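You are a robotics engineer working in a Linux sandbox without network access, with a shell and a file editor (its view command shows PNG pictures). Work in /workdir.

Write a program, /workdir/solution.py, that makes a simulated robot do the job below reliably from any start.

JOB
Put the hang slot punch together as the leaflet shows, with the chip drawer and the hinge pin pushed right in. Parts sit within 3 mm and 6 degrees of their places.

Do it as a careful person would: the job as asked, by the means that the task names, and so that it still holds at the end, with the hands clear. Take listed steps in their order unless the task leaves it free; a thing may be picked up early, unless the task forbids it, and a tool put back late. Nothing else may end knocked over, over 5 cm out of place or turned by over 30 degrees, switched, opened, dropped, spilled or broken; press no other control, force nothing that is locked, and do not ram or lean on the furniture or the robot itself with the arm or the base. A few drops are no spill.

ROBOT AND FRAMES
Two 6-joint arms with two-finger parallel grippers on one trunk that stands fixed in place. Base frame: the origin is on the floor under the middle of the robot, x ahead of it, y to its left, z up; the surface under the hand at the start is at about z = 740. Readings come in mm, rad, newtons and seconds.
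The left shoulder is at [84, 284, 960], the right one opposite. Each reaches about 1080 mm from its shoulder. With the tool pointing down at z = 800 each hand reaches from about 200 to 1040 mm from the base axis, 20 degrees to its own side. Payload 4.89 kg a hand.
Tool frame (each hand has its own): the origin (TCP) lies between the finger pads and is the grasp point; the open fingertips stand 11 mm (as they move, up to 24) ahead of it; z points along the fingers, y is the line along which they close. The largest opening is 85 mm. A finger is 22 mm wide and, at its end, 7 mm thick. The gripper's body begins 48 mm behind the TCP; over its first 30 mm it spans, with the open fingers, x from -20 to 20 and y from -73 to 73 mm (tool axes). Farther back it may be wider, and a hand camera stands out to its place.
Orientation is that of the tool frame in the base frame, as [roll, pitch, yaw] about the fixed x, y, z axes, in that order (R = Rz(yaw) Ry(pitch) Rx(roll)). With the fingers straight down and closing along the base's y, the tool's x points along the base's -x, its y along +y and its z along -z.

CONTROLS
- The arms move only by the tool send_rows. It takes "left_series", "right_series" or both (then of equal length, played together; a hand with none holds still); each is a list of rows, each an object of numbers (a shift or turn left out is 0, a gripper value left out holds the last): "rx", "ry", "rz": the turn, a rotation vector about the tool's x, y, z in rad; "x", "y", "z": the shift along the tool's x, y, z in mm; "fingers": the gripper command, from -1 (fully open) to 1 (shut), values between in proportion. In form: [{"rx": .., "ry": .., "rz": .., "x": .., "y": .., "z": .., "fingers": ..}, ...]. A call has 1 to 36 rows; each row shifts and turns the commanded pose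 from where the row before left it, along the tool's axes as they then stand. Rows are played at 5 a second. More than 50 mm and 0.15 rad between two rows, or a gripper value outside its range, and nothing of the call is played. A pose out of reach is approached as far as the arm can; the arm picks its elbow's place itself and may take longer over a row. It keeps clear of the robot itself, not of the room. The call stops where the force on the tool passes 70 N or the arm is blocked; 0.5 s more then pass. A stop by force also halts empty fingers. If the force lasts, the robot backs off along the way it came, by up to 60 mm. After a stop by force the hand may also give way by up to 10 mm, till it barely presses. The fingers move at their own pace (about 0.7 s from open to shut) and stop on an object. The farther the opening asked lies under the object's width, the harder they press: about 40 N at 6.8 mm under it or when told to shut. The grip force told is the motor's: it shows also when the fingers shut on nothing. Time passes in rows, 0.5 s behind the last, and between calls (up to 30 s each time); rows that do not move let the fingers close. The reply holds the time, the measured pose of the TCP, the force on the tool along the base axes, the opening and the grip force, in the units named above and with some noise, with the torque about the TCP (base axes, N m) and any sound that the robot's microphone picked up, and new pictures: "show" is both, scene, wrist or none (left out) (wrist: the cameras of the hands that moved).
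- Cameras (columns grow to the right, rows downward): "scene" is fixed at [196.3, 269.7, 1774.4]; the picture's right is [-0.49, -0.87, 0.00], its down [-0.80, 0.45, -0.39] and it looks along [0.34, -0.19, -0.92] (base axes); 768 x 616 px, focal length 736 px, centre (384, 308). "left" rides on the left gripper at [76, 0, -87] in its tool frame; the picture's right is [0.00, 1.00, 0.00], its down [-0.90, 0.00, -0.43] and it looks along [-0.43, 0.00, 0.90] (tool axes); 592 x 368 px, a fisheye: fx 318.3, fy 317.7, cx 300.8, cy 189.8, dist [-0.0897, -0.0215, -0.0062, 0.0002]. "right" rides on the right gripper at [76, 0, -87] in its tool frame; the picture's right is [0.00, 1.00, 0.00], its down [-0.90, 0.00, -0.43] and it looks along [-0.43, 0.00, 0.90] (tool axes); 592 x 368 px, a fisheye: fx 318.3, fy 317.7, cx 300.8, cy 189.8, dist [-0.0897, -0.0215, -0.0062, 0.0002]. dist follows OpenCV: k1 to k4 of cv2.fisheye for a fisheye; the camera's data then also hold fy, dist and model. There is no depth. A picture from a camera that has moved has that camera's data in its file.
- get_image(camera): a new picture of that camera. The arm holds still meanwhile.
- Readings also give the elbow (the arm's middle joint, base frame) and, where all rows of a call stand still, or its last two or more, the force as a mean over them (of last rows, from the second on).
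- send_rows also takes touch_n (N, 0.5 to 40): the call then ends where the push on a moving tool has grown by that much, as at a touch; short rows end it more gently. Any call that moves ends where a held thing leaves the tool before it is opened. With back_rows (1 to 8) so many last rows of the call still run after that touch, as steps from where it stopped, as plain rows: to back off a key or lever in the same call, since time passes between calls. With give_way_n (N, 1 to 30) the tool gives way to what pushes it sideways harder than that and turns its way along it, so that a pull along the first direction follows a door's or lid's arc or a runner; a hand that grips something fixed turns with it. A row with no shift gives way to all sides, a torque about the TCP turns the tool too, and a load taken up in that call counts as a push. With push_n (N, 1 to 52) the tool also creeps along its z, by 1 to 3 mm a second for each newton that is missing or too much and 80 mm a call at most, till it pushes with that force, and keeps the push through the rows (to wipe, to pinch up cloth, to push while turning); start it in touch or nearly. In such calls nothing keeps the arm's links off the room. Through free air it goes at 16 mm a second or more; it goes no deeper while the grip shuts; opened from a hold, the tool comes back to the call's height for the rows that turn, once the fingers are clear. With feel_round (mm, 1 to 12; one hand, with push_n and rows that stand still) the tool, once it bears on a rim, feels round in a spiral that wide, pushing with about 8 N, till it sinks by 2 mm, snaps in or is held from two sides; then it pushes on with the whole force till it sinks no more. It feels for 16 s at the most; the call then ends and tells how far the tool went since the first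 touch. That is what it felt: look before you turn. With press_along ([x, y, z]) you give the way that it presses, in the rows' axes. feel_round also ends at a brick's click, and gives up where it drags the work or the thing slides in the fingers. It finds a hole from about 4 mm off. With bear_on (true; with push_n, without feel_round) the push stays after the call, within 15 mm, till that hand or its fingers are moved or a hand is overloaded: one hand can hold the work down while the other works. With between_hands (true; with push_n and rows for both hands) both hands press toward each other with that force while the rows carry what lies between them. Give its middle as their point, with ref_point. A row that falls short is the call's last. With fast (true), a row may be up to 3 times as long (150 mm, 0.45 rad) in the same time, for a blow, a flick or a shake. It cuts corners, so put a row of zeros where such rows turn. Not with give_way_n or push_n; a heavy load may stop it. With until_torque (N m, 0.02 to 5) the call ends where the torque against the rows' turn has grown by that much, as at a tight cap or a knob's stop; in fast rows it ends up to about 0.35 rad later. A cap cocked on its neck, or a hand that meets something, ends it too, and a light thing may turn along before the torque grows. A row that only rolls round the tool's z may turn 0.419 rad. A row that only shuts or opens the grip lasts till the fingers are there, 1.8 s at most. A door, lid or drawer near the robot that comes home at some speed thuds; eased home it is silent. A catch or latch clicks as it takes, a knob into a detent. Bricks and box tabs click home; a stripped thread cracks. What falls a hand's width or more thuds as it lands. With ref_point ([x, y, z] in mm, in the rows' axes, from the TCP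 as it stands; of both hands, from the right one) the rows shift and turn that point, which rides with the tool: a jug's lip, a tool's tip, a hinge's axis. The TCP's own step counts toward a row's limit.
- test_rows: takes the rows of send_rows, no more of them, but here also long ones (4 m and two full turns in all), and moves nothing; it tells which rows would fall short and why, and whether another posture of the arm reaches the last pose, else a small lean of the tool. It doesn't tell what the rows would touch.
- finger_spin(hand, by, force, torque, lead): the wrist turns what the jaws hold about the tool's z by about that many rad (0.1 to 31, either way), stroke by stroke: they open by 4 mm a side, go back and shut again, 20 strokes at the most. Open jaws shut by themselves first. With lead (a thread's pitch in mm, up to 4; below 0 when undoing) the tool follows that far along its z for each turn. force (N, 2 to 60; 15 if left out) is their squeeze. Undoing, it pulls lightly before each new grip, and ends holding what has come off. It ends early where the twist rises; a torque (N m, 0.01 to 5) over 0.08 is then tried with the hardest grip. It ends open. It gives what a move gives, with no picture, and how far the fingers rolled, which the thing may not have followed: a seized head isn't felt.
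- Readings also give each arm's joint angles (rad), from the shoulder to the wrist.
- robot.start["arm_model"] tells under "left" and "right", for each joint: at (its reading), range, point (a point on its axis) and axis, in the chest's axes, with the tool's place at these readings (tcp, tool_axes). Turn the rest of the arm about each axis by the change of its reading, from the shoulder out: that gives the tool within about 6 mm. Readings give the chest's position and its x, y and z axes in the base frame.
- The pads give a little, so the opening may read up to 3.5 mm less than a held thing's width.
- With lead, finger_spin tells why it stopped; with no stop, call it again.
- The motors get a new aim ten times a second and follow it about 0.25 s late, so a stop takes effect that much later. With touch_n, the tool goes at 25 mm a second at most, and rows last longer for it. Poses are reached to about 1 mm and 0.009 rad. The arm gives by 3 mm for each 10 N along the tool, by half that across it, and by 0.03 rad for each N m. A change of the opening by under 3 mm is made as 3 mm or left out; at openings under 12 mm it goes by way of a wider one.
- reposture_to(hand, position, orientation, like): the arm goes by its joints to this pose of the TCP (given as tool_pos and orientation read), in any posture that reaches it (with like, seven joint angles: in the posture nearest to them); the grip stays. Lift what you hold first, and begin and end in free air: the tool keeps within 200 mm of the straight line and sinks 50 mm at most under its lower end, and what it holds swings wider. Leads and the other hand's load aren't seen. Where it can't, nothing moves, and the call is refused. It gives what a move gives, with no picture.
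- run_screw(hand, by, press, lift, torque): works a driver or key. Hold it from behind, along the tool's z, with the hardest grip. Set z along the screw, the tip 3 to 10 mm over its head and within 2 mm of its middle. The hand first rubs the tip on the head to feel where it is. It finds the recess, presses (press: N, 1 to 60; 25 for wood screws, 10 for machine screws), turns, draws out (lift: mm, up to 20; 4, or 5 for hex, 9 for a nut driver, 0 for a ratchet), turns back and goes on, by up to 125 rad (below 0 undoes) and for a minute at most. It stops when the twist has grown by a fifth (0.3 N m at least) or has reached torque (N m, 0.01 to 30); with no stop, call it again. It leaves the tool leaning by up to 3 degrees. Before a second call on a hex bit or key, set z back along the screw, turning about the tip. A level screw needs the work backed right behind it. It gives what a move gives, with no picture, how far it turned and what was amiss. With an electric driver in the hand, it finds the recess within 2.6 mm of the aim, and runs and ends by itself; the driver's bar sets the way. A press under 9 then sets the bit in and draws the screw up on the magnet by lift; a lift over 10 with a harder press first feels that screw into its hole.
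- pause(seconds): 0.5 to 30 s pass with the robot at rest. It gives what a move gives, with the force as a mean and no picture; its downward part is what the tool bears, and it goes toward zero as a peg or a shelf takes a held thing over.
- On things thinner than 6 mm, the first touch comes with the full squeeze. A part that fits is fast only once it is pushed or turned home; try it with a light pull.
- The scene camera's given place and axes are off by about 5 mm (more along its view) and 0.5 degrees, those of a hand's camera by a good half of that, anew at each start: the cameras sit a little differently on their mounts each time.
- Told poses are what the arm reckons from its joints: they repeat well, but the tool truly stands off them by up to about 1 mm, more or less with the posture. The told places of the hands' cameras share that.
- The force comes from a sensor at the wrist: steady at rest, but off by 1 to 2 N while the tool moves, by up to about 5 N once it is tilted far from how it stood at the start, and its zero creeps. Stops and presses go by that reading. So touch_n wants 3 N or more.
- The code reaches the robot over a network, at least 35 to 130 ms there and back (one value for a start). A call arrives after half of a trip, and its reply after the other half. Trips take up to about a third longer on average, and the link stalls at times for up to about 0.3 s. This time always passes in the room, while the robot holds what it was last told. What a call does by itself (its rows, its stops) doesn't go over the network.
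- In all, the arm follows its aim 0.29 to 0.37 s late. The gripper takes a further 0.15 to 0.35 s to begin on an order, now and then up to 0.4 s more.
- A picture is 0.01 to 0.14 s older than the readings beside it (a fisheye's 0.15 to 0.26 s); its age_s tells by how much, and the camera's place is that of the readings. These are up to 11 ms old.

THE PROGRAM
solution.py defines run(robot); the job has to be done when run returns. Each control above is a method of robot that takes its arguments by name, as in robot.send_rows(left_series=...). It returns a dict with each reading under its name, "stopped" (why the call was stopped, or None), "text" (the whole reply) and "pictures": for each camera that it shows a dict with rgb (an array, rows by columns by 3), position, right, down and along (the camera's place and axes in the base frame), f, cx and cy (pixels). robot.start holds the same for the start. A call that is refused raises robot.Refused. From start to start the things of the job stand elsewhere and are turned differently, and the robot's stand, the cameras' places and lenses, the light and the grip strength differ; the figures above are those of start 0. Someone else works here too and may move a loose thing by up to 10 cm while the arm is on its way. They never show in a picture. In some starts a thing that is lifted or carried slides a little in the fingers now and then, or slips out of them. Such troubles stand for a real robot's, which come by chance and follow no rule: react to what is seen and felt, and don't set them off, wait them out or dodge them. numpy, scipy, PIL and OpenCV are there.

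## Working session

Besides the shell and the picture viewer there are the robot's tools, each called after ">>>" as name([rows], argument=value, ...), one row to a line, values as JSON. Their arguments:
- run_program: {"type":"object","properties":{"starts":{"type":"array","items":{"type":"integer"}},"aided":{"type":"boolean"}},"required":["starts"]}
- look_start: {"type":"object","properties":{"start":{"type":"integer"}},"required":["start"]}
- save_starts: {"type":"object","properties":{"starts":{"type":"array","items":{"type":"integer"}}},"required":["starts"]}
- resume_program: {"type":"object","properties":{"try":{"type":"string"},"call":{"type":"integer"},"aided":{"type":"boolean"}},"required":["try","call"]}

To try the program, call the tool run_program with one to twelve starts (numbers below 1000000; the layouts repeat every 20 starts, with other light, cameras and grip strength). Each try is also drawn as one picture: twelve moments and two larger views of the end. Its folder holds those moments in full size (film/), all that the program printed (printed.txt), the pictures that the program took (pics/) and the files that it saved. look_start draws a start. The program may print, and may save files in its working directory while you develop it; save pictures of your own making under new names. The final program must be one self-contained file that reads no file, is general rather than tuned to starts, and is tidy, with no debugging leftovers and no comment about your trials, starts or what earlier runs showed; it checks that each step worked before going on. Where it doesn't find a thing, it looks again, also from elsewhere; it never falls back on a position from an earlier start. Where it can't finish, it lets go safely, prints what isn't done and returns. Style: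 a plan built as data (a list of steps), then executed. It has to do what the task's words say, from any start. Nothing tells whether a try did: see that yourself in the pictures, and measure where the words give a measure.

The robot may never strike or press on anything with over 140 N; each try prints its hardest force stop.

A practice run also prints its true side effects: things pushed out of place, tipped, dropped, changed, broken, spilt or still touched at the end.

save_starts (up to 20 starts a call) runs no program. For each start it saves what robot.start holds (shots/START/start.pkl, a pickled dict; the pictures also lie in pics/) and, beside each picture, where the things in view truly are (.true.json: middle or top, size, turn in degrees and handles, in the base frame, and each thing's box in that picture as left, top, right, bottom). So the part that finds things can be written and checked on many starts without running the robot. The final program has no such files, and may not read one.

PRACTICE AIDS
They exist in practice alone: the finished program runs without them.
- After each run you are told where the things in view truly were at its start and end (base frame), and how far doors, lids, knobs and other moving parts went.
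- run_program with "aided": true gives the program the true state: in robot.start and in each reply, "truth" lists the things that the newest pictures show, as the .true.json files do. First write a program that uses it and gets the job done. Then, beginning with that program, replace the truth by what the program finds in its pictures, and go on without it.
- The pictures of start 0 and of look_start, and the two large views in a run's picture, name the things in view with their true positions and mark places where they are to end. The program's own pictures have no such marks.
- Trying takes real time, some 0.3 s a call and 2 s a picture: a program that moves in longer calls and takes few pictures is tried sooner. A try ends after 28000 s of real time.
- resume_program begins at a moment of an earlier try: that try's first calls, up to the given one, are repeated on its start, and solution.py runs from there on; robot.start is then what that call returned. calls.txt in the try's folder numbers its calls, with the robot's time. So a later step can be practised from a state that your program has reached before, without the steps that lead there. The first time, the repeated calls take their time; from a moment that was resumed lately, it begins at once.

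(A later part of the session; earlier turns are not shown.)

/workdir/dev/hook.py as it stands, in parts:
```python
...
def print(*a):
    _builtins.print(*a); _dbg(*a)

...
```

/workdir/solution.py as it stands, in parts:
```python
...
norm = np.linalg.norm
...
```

>>> run_program(starts=[312,313,314,315,316,317,318,319,320,321,322,323], aided=false)

```text
start 312: the program ran to its end; ended at 679 s after 352 calls; force stops 0; side effects: none; picture: runs/034_start312/film.png
truly, at the start (base frame, mm): chip drawer middle [345.0, -182.0, 754.0], turned -97.0 degrees; die plate middle [394.0, 254.0, 756.0], turned -90.0 degrees; guide block middle [508.0, 254.0, 757.0], turned -90.0 degrees; return spring middle [419.0, 162.0, 754.0], turned 27.0 degrees; return spring middle [375.0, 383.0, 754.0], turned -71.0 degrees; punch head middle [545.0, 411.0, 754.0], turned -47.0 degrees; slot punch lever middle [495.0, -184.0, 753.0], turned 75.0 degrees; hinge pin middle [500.0, -281.0, 751.0], turned -179.0 degrees; slot punch body middle [524.0, 84.0, 781.0], turned -90.0 degrees; punch leaflet middle [800.0, 169.0, 873.0], turned -94.0 degrees; grey work mat middle [482.0, 84.0, 755.0], turned -90.0 degrees
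truly, at the end (base frame, mm): chip drawer middle [505.0, 76.0, 756.0], turned -91.0 degrees; die plate middle [516.0, 89.0, 768.0], turned -91.0 degrees; guide block middle [520.0, 89.0, 775.0], turned -91.0 degrees; return spring middle [528.0, 106.0, 788.0], turned 22.0 degrees; punch head middle [525.0, 89.0, 791.0], turned -91.0 degrees; slot punch lever middle [525.0, 89.0, 808.0], turned -91.0 degrees; hinge pin middle [571.0, 81.0, 806.0], turned -91.0 degrees
The punch is put together.

start 313: the program ran to its end; ended at 819 s after 400 calls; force stops 0; side effects: none; picture: runs/034_start313/film.png
truly, at the start (base frame, mm): chip drawer middle [584.0, -304.0, 754.0], turned -6.0 degrees; die plate middle [444.0, 154.0, 756.0], turned -90.0 degrees; guide block middle [558.0, 154.0, 757.0], turned -90.0 degrees; return spring middle [650.0, 261.0, 754.0], turned -63.0 degrees; return spring middle [447.0, 213.0, 754.0], turned -101.0 degrees; punch head middle [544.0, 342.0, 754.0], turned -123.0 degrees; slot punch lever middle [412.0, -64.0, 753.0], turned 83.0 degrees; hinge pin middle [426.0, -421.0, 749.0], turned 169.0 degrees; slot punch body middle [574.0, -16.0, 781.0], turned -90.0 degrees; grey work mat middle [532.0, -16.0, 755.0], turned -90.0 degrees; punch leaflet middle [823.0, -100.0, 873.0], turned -90.0 degrees
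truly, at the end (base frame, mm): chip drawer middle [557.0, -20.0, 756.0], turned -90.0 degrees; die plate middle [567.0, -8.0, 768.0], turned -91.0 degrees; guide block middle [571.0, -8.0, 775.0], turned -90.0 degrees; return spring middle [581.0, 9.0, 788.0], turned -111.0 degrees; punch head middle [576.0, -8.0, 791.0], turned -90.0 degrees; slot punch lever middle [576.0, -7.0, 808.0], turned -90.0 degrees; hinge pin middle [622.0, -15.0, 806.0], turned -90.0 degrees
die plate: the left arm was stopped: stopped in row 8 (left hand): the held thing left the tool; the commanded pose is now the measured one
hinge pin: the right arm was stopped: stopped in row 15 (right hand): the held thing left the tool; the commanded pose is now the measured one
The punch is put together.

start 314: the program ran to its end; ended at 844 s after 466 calls; force stops 0; side effects: none; picture: runs/034_start314/film.png
truly, at the start (base frame, mm): chip drawer middle [227.0, -140.0, 754.0], turned 142.0 degrees; die plate middle [294.0, 154.0, 756.0], turned -90.0 degrees; guide block middle [408.0, 154.0, 757.0], turned -90.0 degrees; return spring middle [385.0, 76.0, 754.0], turned 53.0 degrees; return spring middle [415.0, 336.0, 754.0], turned 66.0 degrees; punch head middle [480.0, 277.0, 754.0], turned -28.0 degrees; slot punch lever middle [506.0, -211.0, 753.0], turned 124.0 degrees; hinge pin middle [376.0, -232.0, 751.0], turned -16.0 degrees; punch leaflet middle [709.0, -87.0, 873.0], turned -84.0 degrees; slot punch body middle [424.0, -16.0, 781.0], turned -90.0 degrees; grey work mat middle [382.0, -16.0, 755.0], turned -90.0 degrees
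truly, at the end (base frame, mm): chip drawer middle [406.0, -29.0, 756.0], turned -92.0 degrees; die plate middle [416.0, -17.0, 768.0], turned -92.0 degrees; guide block middle [421.0, -17.0, 775.0], turned -92.0 degrees; return spring middle [430.0, -35.0, 788.0], turned 57.0 degrees; punch head middle [426.0, -17.0, 791.0], turned -92.0 degrees; slot punch lever middle [425.0, -17.0, 808.0], turned -92.0 degrees; hinge pin middle [471.0, -26.0, 806.0], turned -92.0 degrees; slot punch body middle [426.0, -17.0, 781.0], turned -92.0 degrees
punch head: the left arm was stopped: stopped in row 5 (left hand): the held thing left the tool; the commanded pose is now the measured one
punch head: the left arm was stopped: stopped in row 16 (left hand): the held thing left the tool; the commanded pose is now the measured one
punch head: the left arm was stopped: stopped in row 5 (left hand): the held thing left the tool; the commanded pose is now the measured one
The punch is put together.

start 315: the program ran to its end; ended at 871 s after 457 calls; force stops 0; side effects: none; picture: runs/034_start315/film.png
truly, at the start (base frame, mm): chip drawer middle [309.0, -214.0, 754.0], turned -119.0 degrees; die plate middle [394.0, 204.0, 756.0], turned -90.0 degrees; guide block middle [508.0, 204.0, 757.0], turned -90.0 degrees; return spring middle [492.0, 328.0, 754.0], turned 47.0 degrees; return spring middle [446.0, 379.0, 754.0], turned 119.0 degrees; punch head middle [391.0, 76.0, 754.0], turned 9.0 degrees; slot punch lever middle [387.0, -332.0, 753.0], turned 94.0 degrees; hinge pin middle [497.0, -258.0, 751.0], turned 168.0 degrees; slot punch body middle [524.0, 34.0, 781.0], turned -90.0 degrees; grey work mat middle [482.0, 34.0,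 755.0], turned -90.0 degrees; punch leaflet middle [812.0, -1.0, 873.0], turned -84.0 degrees
truly, at the end (base frame, mm): chip drawer middle [506.0, 30.0, 756.0], turned -92.0 degrees; die plate middle [517.0, 42.0, 768.0], turned -92.0 degrees; guide block middle [521.0, 41.0, 775.0], turned -92.0 degrees; punch head middle [526.0, 41.0, 791.0], turned -92.0 degrees; slot punch lever middle [525.0, 41.0, 808.0], turned -92.0 degrees; hinge pin middle [571.0, 33.0, 806.0], turned -92.0 degrees
chip drawer: the right arm was stopped: stopped in row 32 (right hand): the held thing left the tool; the commanded pose is now the measured one
return spring: the left arm was stopped: stopped in row 8 (left hand): the held thing left the tool; the commanded pose is now the measured one
The punch is put together.

start 316: the program ran to its end; ended at 709 s after 372 calls; force stops 0; side effects: none; picture: runs/034_start316/film.png
truly, at the start (base frame, mm): chip drawer middle [493.0, -232.0, 754.0], turned -88.0 degrees; die plate middle [444.0, 154.0, 756.0], turned -90.0 degrees; guide block middle [558.0, 154.0, 757.0], turned -90.0 degrees; return spring middle [418.0, 210.0, 754.0], turned -1.0 degrees; return spring middle [660.0, 251.0, 754.0], turned 7.0 degrees; punch head middle [500.0, 401.0, 751.0], turned -142.0 degrees; slot punch lever middle [527.0, -128.0, 753.0], turned -112.0 degrees; hinge pin middle [452.0, -392.0, 751.0], turned -21.0 degrees; slot punch body middle [574.0, -16.0, 781.0], turned -90.0 degrees; grey work mat middle [532.0, -16.0, 755.0], turned -90.0 degrees
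truly, at the end (base frame, mm): chip drawer middle [555.0, -23.0, 756.0], turned -91.0 degrees; die plate middle [565.0, -11.0, 768.0], turned -91.0 degrees; guide block middle [569.0, -11.0, 775.0], turned -90.0 degrees; punch head middle [574.0, -11.0, 791.0], turned -91.0 degrees; slot punch lever middle [575.0, -11.0, 808.0], turned -91.0 degrees; hinge pin middle [620.0, -19.0, 806.0], turned -91.0 degrees
The punch is put together.

start 317: the program ran to its end; ended at 735 s after 379 calls; force stops 0; side effects: none; picture: runs/034_start317/film.png
truly, at the start (base frame, mm): chip drawer middle [383.0, -155.0, 754.0], turned 75.0 degrees; die plate middle [444.0, 304.0, 756.0], turned -90.0 degrees; guide block middle [558.0, 304.0, 757.0], turned -90.0 degrees; return spring middle [464.0, 193.0, 754.0], turned -117.0 degrees; return spring middle [384.0, 296.0, 754.0], turned 180.0 degrees; punch head middle [649.0, 441.0, 754.0], turned -65.0 degrees; slot punch lever middle [481.0, -273.0, 752.0], turned 85.0 degrees; hinge pin middle [522.0, -194.0, 751.0], turned -168.0 degrees; slot punch body middle [574.0, 134.0, 781.0], turned -90.0 degrees; grey work mat middle [532.0, 134.0, 755.0], turned -90.0 degrees; punch leaflet middle [870.0, 142.0, 873.0], turned -89.0 degrees
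truly, at the end (base frame, mm): chip drawer middle [556.0, 128.0, 756.0], turned -91.0 degrees; die plate middle [567.0, 140.0, 768.0], turned -91.0 degrees; guide block middle [571.0, 140.0, 775.0], turned -91.0 degrees; return spring middle [580.0, 157.0, 788.0], turned -176.0 degrees; punch head middle [576.0, 140.0, 791.0], turned -91.0 degrees; slot punch lever middle [575.0, 141.0, 808.0], turned -91.0 degrees; hinge pin middle [621.0, 132.0, 806.0], turned -91.0 degrees
slot punch lever: the right arm was stopped: stopped in row 6 (right hand): the held thing left the tool; the commanded pose is now the measured one
The punch is put together.

start 318: the program ran to its end; ended at 688 s after 352 calls; force stops 0; side effects: none; picture: runs/034_start318/film.png
truly, at the start (base frame, mm): chip drawer middle [396.0, -200.0, 754.0], turned -17.0 degrees; die plate middle [444.0, 154.0, 756.0], turned -90.0 degrees; guide block middle [558.0, 154.0, 757.0], turned -90.0 degrees; return spring middle [499.0, 125.0, 754.0], turned 115.0 degrees; return spring middle [603.0, 136.0, 754.0], turned 22.0 degrees; punch head middle [624.0, 331.0, 754.0], turned -31.0 degrees; slot punch lever middle [512.0, -401.0, 753.0], turned 63.0 degrees; hinge pin middle [488.0, -291.0, 751.0], turned 17.0 degrees; slot punch body middle [574.0, -16.0, 781.0], turned -90.0 degrees; grey work mat middle [532.0, -16.0, 755.0], turned -90.0 degrees; punch leaflet middle [845.0, -49.0, 873.0], turned -91.0 degrees
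truly, at the end (base frame, mm): chip drawer middle [557.0, -22.0, 756.0], turned -91.0 degrees; die plate middle [567.0, -9.0, 768.0], turned -91.0 degrees; guide block middle [571.0, -10.0, 775.0], turned -91.0 degrees; return spring middle [581.0, 7.0, 788.0], turned 19.0 degrees; punch head middle [576.0, -10.0, 791.0], turned -91.0 degrees; slot punch lever middle [576.0, -9.0, 808.0], turned -91.0 degrees; hinge pin middle [622.0, -17.0, 806.0], turned -91.0 degrees
The punch is put together.

start 319: the program ran to its end; ended at 835 s after 413 calls; force stops 0; side effects: none; picture: runs/034_start319/film.png
truly, at the start (base frame, mm): chip drawer middle [526.0, -185.0, 754.0], turned 108.0 degrees; die plate middle [344.0, 254.0, 756.0], turned -90.0 degrees; guide block middle [458.0, 254.0, 757.0], turned -90.0 degrees; return spring middle [510.0, 391.0, 754.0], turned 132.0 degrees; return spring middle [526.0, 431.0, 754.0], turned -136.0 degrees; punch head middle [327.0, 62.0, 754.0], turned -102.0 degrees; slot punch lever middle [320.0, -58.0, 753.0], turned 54.0 degrees; hinge pin middle [304.0, -309.0, 751.0], turned 3.0 degrees; slot punch body middle [474.0, 84.0, 781.0], turned -90.0 degrees; punch leaflet middle [761.0, 64.0, 873.0], turned -91.0 degrees; grey work mat middle [432.0, 84.0, 755.0], turned -90.0 degrees
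truly, at the end (base frame, mm): chip drawer middle [456.0, 77.0, 756.0], turned -91.0 degrees; die plate middle [467.0, 90.0, 768.0], turned -90.0 degrees; guide block middle [471.0, 90.0, 775.0], turned -91.0 degrees; return spring middle [479.0, 107.0, 788.0], turned 129.0 degrees; punch head middle [476.0, 90.0, 791.0], turned -91.0 degrees; slot punch lever middle [475.0, 90.0, 808.0], turned -91.0 degrees; hinge pin middle [521.0, 82.0, 806.0], turned -91.0 degrees; slot punch body middle [477.0, 90.0, 781.0], turned -91.0 degrees
guide block: the left arm was stopped: stopped in row 6 (left hand): the held thing left the tool; the commanded pose is now the measured one
hinge pin: the right arm was stopped: stopped in row 6 (right hand): the held thing left the tool; the commanded pose is now the measured one
The punch is put together.

start 320: the program ran to its end; ended at 741 s after 398 calls; force stops 0; side effects: none; picture: runs/034_start320/film.png
truly, at the start (base frame, mm): chip drawer middle [408.0, -100.0, 754.0], turned 89.0 degrees; die plate middle [444.0, 254.0, 756.0], turned -90.0 degrees; guide block middle [558.0, 254.0, 757.0], turned -90.0 degrees; return spring middle [511.0, 394.0, 754.0], turned 81.0 degrees; return spring middle [643.0, 236.0, 754.0], turned -48.0 degrees; punch head middle [551.0, 519.0, 748.0], turned 13.0 degrees; slot punch lever middle [652.0, -14.0, 753.0], turned 109.0 degrees; hinge pin middle [408.0, -216.0, 751.0], turned -80.0 degrees; slot punch body middle [574.0, 84.0, 781.0], turned -90.0 degrees; grey work mat middle [532.0, 84.0, 755.0], turned -90.0 degrees; punch leaflet middle [857.0, 70.0, 873.0], turned -92.0 degrees
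truly, at the end (base frame, mm): chip drawer middle [559.0, 81.0, 756.0], turned -88.0 degrees; die plate middle [568.0, 94.0, 768.0], turned -87.0 degrees; guide block middle [573.0, 94.0, 775.0], turned -87.0 degrees; return spring middle [581.0, 111.0, 788.0], turned 72.0 degrees; punch head middle [578.0, 94.0, 791.0], turned -88.0 degrees; slot punch lever middle [577.0, 94.0, 808.0], turned -88.0 degrees; hinge pin middle [624.0, 89.0, 806.0], turned -88.0 degrees
The punch is put together.

start 321: the program ran to its end; ended at 866 s after 427 calls; force stops 0; side effects: none; picture: runs/034_start321/film.png
truly, at the start (base frame, mm): chip drawer middle [319.0, -259.0, 754.0], turned 151.0 degrees; die plate middle [394.0, 154.0, 756.0], turned -90.0 degrees; guide block middle [508.0, 154.0, 757.0], turned -90.0 degrees; return spring middle [348.0, 336.0, 754.0], turned 14.0 degrees; return spring middle [550.0, 311.0, 754.0], turned -172.0 degrees; punch head middle [574.0, 194.0, 754.0], turned -175.0 degrees; slot punch lever middle [374.0, 4.0, 753.0], turned 118.0 degrees; hinge pin middle [513.0, -337.0, 751.0], turned -106.0 degrees; punch leaflet middle [820.0, 39.0, 873.0], turned -84.0 degrees; slot punch body middle [524.0, -16.0, 781.0], turned -90.0 degrees; grey work mat middle [482.0, -16.0, 755.0], turned -90.0 degrees
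truly, at the end (base frame, mm): chip drawer middle [505.0, -23.0, 756.0], turned -90.0 degrees; die plate middle [515.0, -9.0, 768.0], turned -91.0 degrees; guide block middle [520.0, -10.0, 775.0], turned -90.0 degrees; return spring middle [528.0, 6.0, 788.0], turned 15.0 degrees; punch head middle [525.0, -10.0, 791.0], turned -90.0 degrees; slot punch lever middle [524.0, -10.0, 808.0], turned -90.0 degrees; hinge pin middle [570.0, -17.0, 806.0], turned -90.0 degrees
chip drawer: the right arm was stopped: stopped in row 12 (right hand): the held thing left the tool; the commanded pose is now the measured one
The punch is put together.

start 322: the program ran to its end; ended at 686 s after 347 calls; force stops 0; side effects: none; picture: runs/034_start322/film.png
truly, at the start (base frame, mm): chip drawer middle [491.0, -131.0, 754.0], turned -8.0 degrees; die plate middle [344.0, 154.0, 756.0], turned -90.0 degrees; guide block middle [458.0, 154.0, 757.0], turned -90.0 degrees; return spring middle [284.0, 255.0, 754.0], turned -158.0 degrees; return spring middle [441.0, 84.0, 754.0], turned 32.0 degrees; punch head middle [393.0, 352.0, 754.0], turned -40.0 degrees; slot punch lever middle [325.0, 5.0, 753.0], turned 68.0 degrees; hinge pin middle [328.0, -135.0, 751.0], turned -53.0 degrees; punch leaflet middle [758.0, -101.0, 873.0], turned -79.0 degrees; slot punch body middle [474.0, -16.0, 781.0], turned -90.0 degrees; grey work mat middle [432.0, -16.0, 755.0], turned -90.0 degrees
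truly, at the end (base frame, mm): chip drawer middle [455.0, -22.0, 756.0], turned -91.0 degrees; die plate middle [466.0, -10.0, 768.0], turned -91.0 degrees; guide block middle [470.0, -10.0, 775.0], turned -91.0 degrees; return spring middle [480.0, 7.0, 788.0], turned -177.0 degrees; punch head middle [475.0, -10.0, 791.0], turned -91.0 degrees; slot punch lever middle [475.0, -10.0, 808.0], turned -91.0 degrees; hinge pin middle [521.0, -18.0, 806.0], turned -92.0 degrees; slot punch body middle [476.0, -10.0, 781.0], turned -91.0 degrees
The punch is put together.

start 323: the program ran to its end; ended at 720 s after 365 calls; force stops 0; side effects: none; picture: runs/034_start323/film.png
truly, at the start (base frame, mm): chip drawer middle [481.0, -210.0, 754.0], turned -21.0 degrees; die plate middle [444.0, 154.0, 756.0], turned -90.0 degrees; guide block middle [558.0, 154.0, 757.0], turned -90.0 degrees; return spring middle [482.0, 369.0, 754.0], turned -132.0 degrees; return spring middle [369.0, 50.0, 754.0], turned -98.0 degrees; punch head middle [619.0, 79.0, 754.0], turned -19.0 degrees; slot punch lever middle [650.0, -131.0, 753.0], turned -39.0 degrees; hinge pin middle [549.0, -321.0, 751.0], turned -9.0 degrees; slot punch body middle [574.0, -16.0, 781.0], turned -90.0 degrees; grey work mat middle [532.0, -16.0, 755.0], turned -90.0 degrees; punch leaflet middle [847.0, 45.0, 873.0], turned -87.0 degrees
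truly, at the end (base frame, mm): chip drawer middle [556.0, -24.0, 756.0], turned -92.0 degrees; die plate middle [567.0, -13.0, 768.0], turned -92.0 degrees; guide block middle [571.0, -13.0, 775.0], turned -92.0 degrees; return spring middle [579.0, -29.0, 788.0], turned -115.0 degrees; punch head middle [576.0, -13.0, 791.0], turned -92.0 degrees; slot punch lever middle [576.0, -13.0, 808.0], turned -92.0 degrees; hinge pin middle [621.0, -21.0, 806.0], turned -92.0 degrees
The punch is put together.
```

```bash
cd /workdir
cat > tmp/ends.py <<'E'
import numpy as np
from PIL import Image
E={312:[(505,76),(516,89),(520,89),(525,89),(525,89),(571,81),-91],313:[(557,-20),(567,-8),(571,-8),(576,-8),(576,-7),(622,-15),-90],
314:[(406,-29),(416,-17),(421,-17),(426,-17),(425,-17),(471,-26),-92],315:[(506,30),(517,42),(521,41),(526,41),(525,41),(571,33),-92],
316:[(555,-23),(565,-11),(569,-11),(574,-11),(575,-11),(620,-19),-91],317:[(556,128),(567,140),(571,140),(576,140),(575,141),(621,132),-91],
318:[(557,-22),(567,-9),(571,-10),(576,-10),(576,-9),(622,-17),-91],319:[(456,77),(467,90),(471,90),(476,90),(475,90),(521,82),-91],
320:[(559,81),(568,94),(573,94),(578,94),(577,94),(624,89),-88],321:[(505,-23),(515,-9),(520,-10),(525,-10),(524,-10),(570,-17),-90],
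322:[(455,-22),(466,-10),(470,-10),(475,-10),(475,-10),(521,-18),-91],323:[(556,-24),(567,-13),(571,-13),(576,-13),(576,-13),(621,-21),-92]}
S=np.array([(-20,-12),(-10,0),(-6,0),(-1,0),(-1,0),(45,-7.5)])
for k,v in E.items():
    a=np.radians(v[-1]+90); R=np.array([[np.cos(a),np.sin(a)],[-np.sin(a),np.cos(a)]])
    P=np.array(v[:-1])@R.T-S; P-=P[1:4].mean(0)
    print(k,np.linalg.norm(P,axis=1).round(1))
M=Image.new('RGB',(1600,1200))
for i,k in enumerate(E):
    im=Image.open(f'runs/034_start{k}/film.png').crop((70,660,570,960)).resize((533,300),Image.LANCZOS)
    M.paste(im,(i%3*533,i//3*300))
M.save('tmp/ends.png')
E
python3 tmp/ends.py; cmp solution.py dev/final_033.py && cmp solution.py runs/034_start323/solution.py && echo same
```

```text
312 [1.5 0.1 0.  0.1 0.1 0.4]
313 [0.  0.  0.  0.  1.  0.5]
314 [0.6 0.7 0.3 0.4 0.7 0.5]
315 [0.6 0.5 0.3 0.2 1.  1.2]
316 [0.3 0.1 0.  0.1 1.  0.4]
317 [0.8 0.1 0.  0.1 1.5 0.9]
318 [0.6 0.6 0.3 0.3 0.7 1.1]
319 [1.5 0.1 0.  0.1 1.  0.9]
320 [0.5 0.7 0.3 0.4 0.7 0.7]
321 [1.5 0.9 0.5 0.5 0.7 0.7]
322 [0.8 0.1 0.  0.1 0.1 0.4]
323 [0.8 0.2 0.  0.2 0.2 1.4]
same
```

View /workdir/tmp/ends.png

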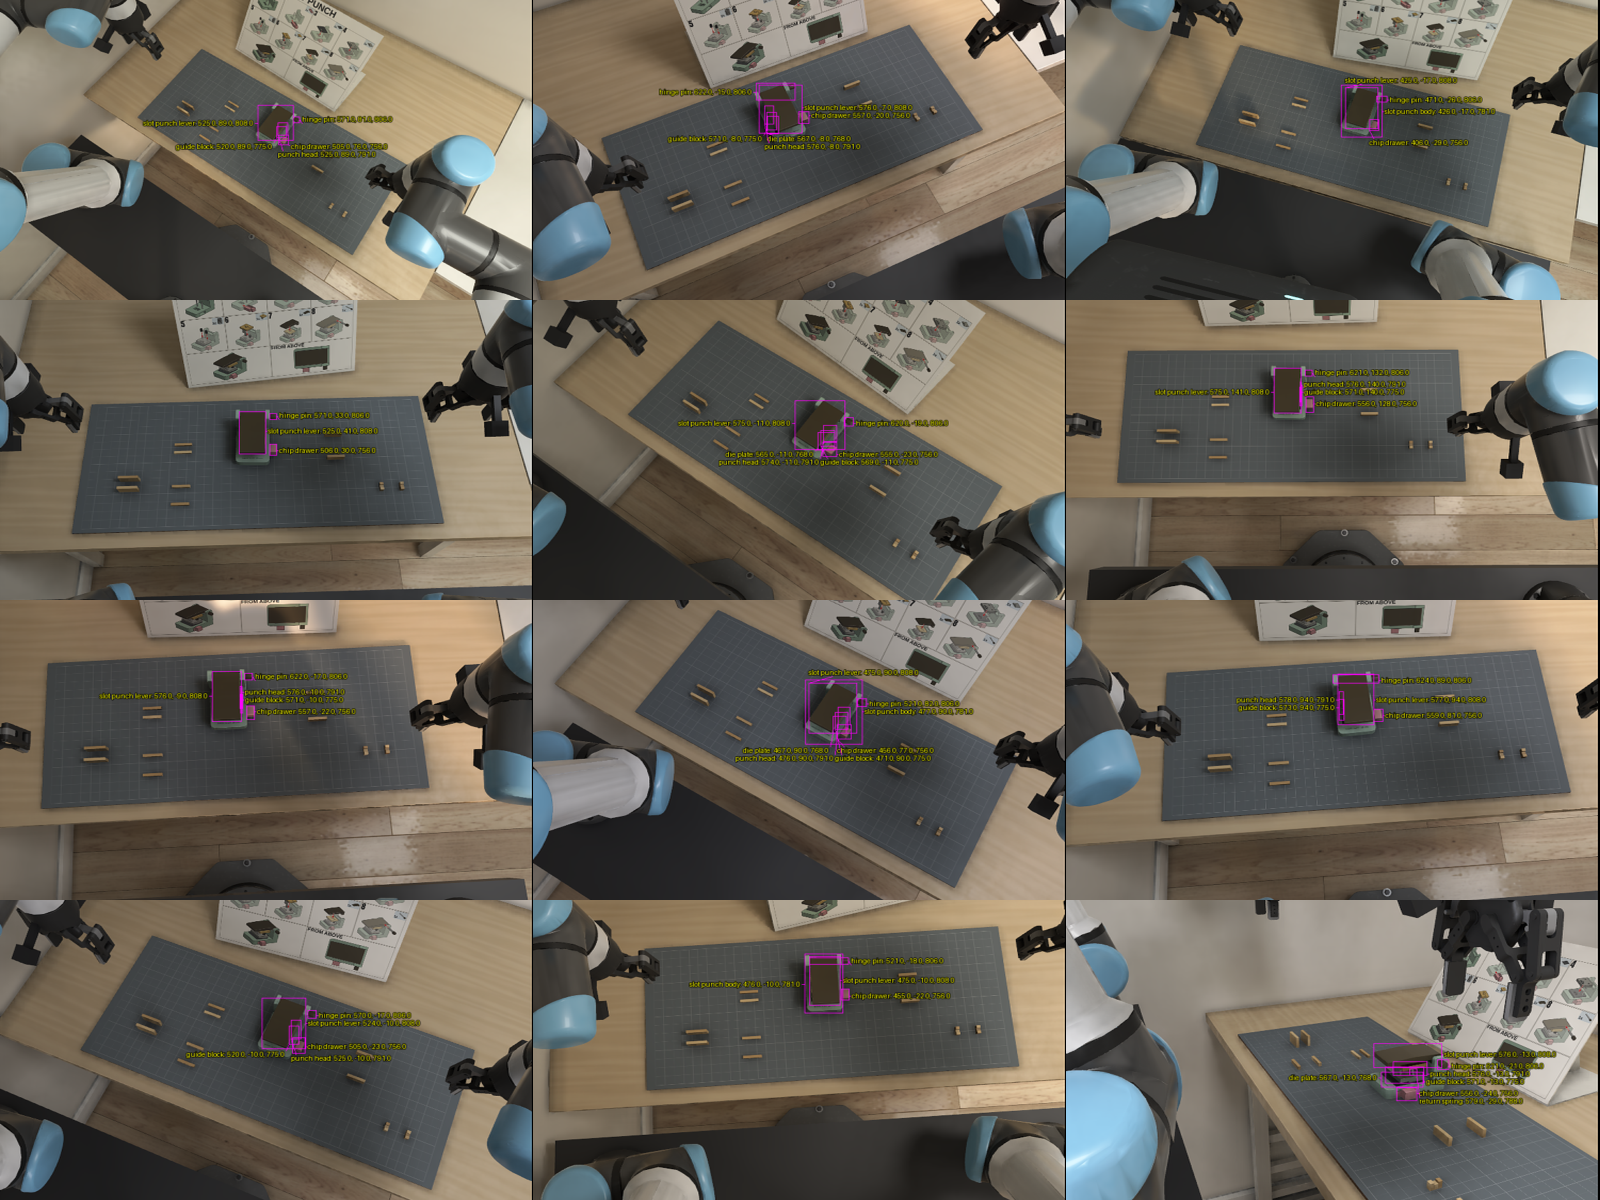

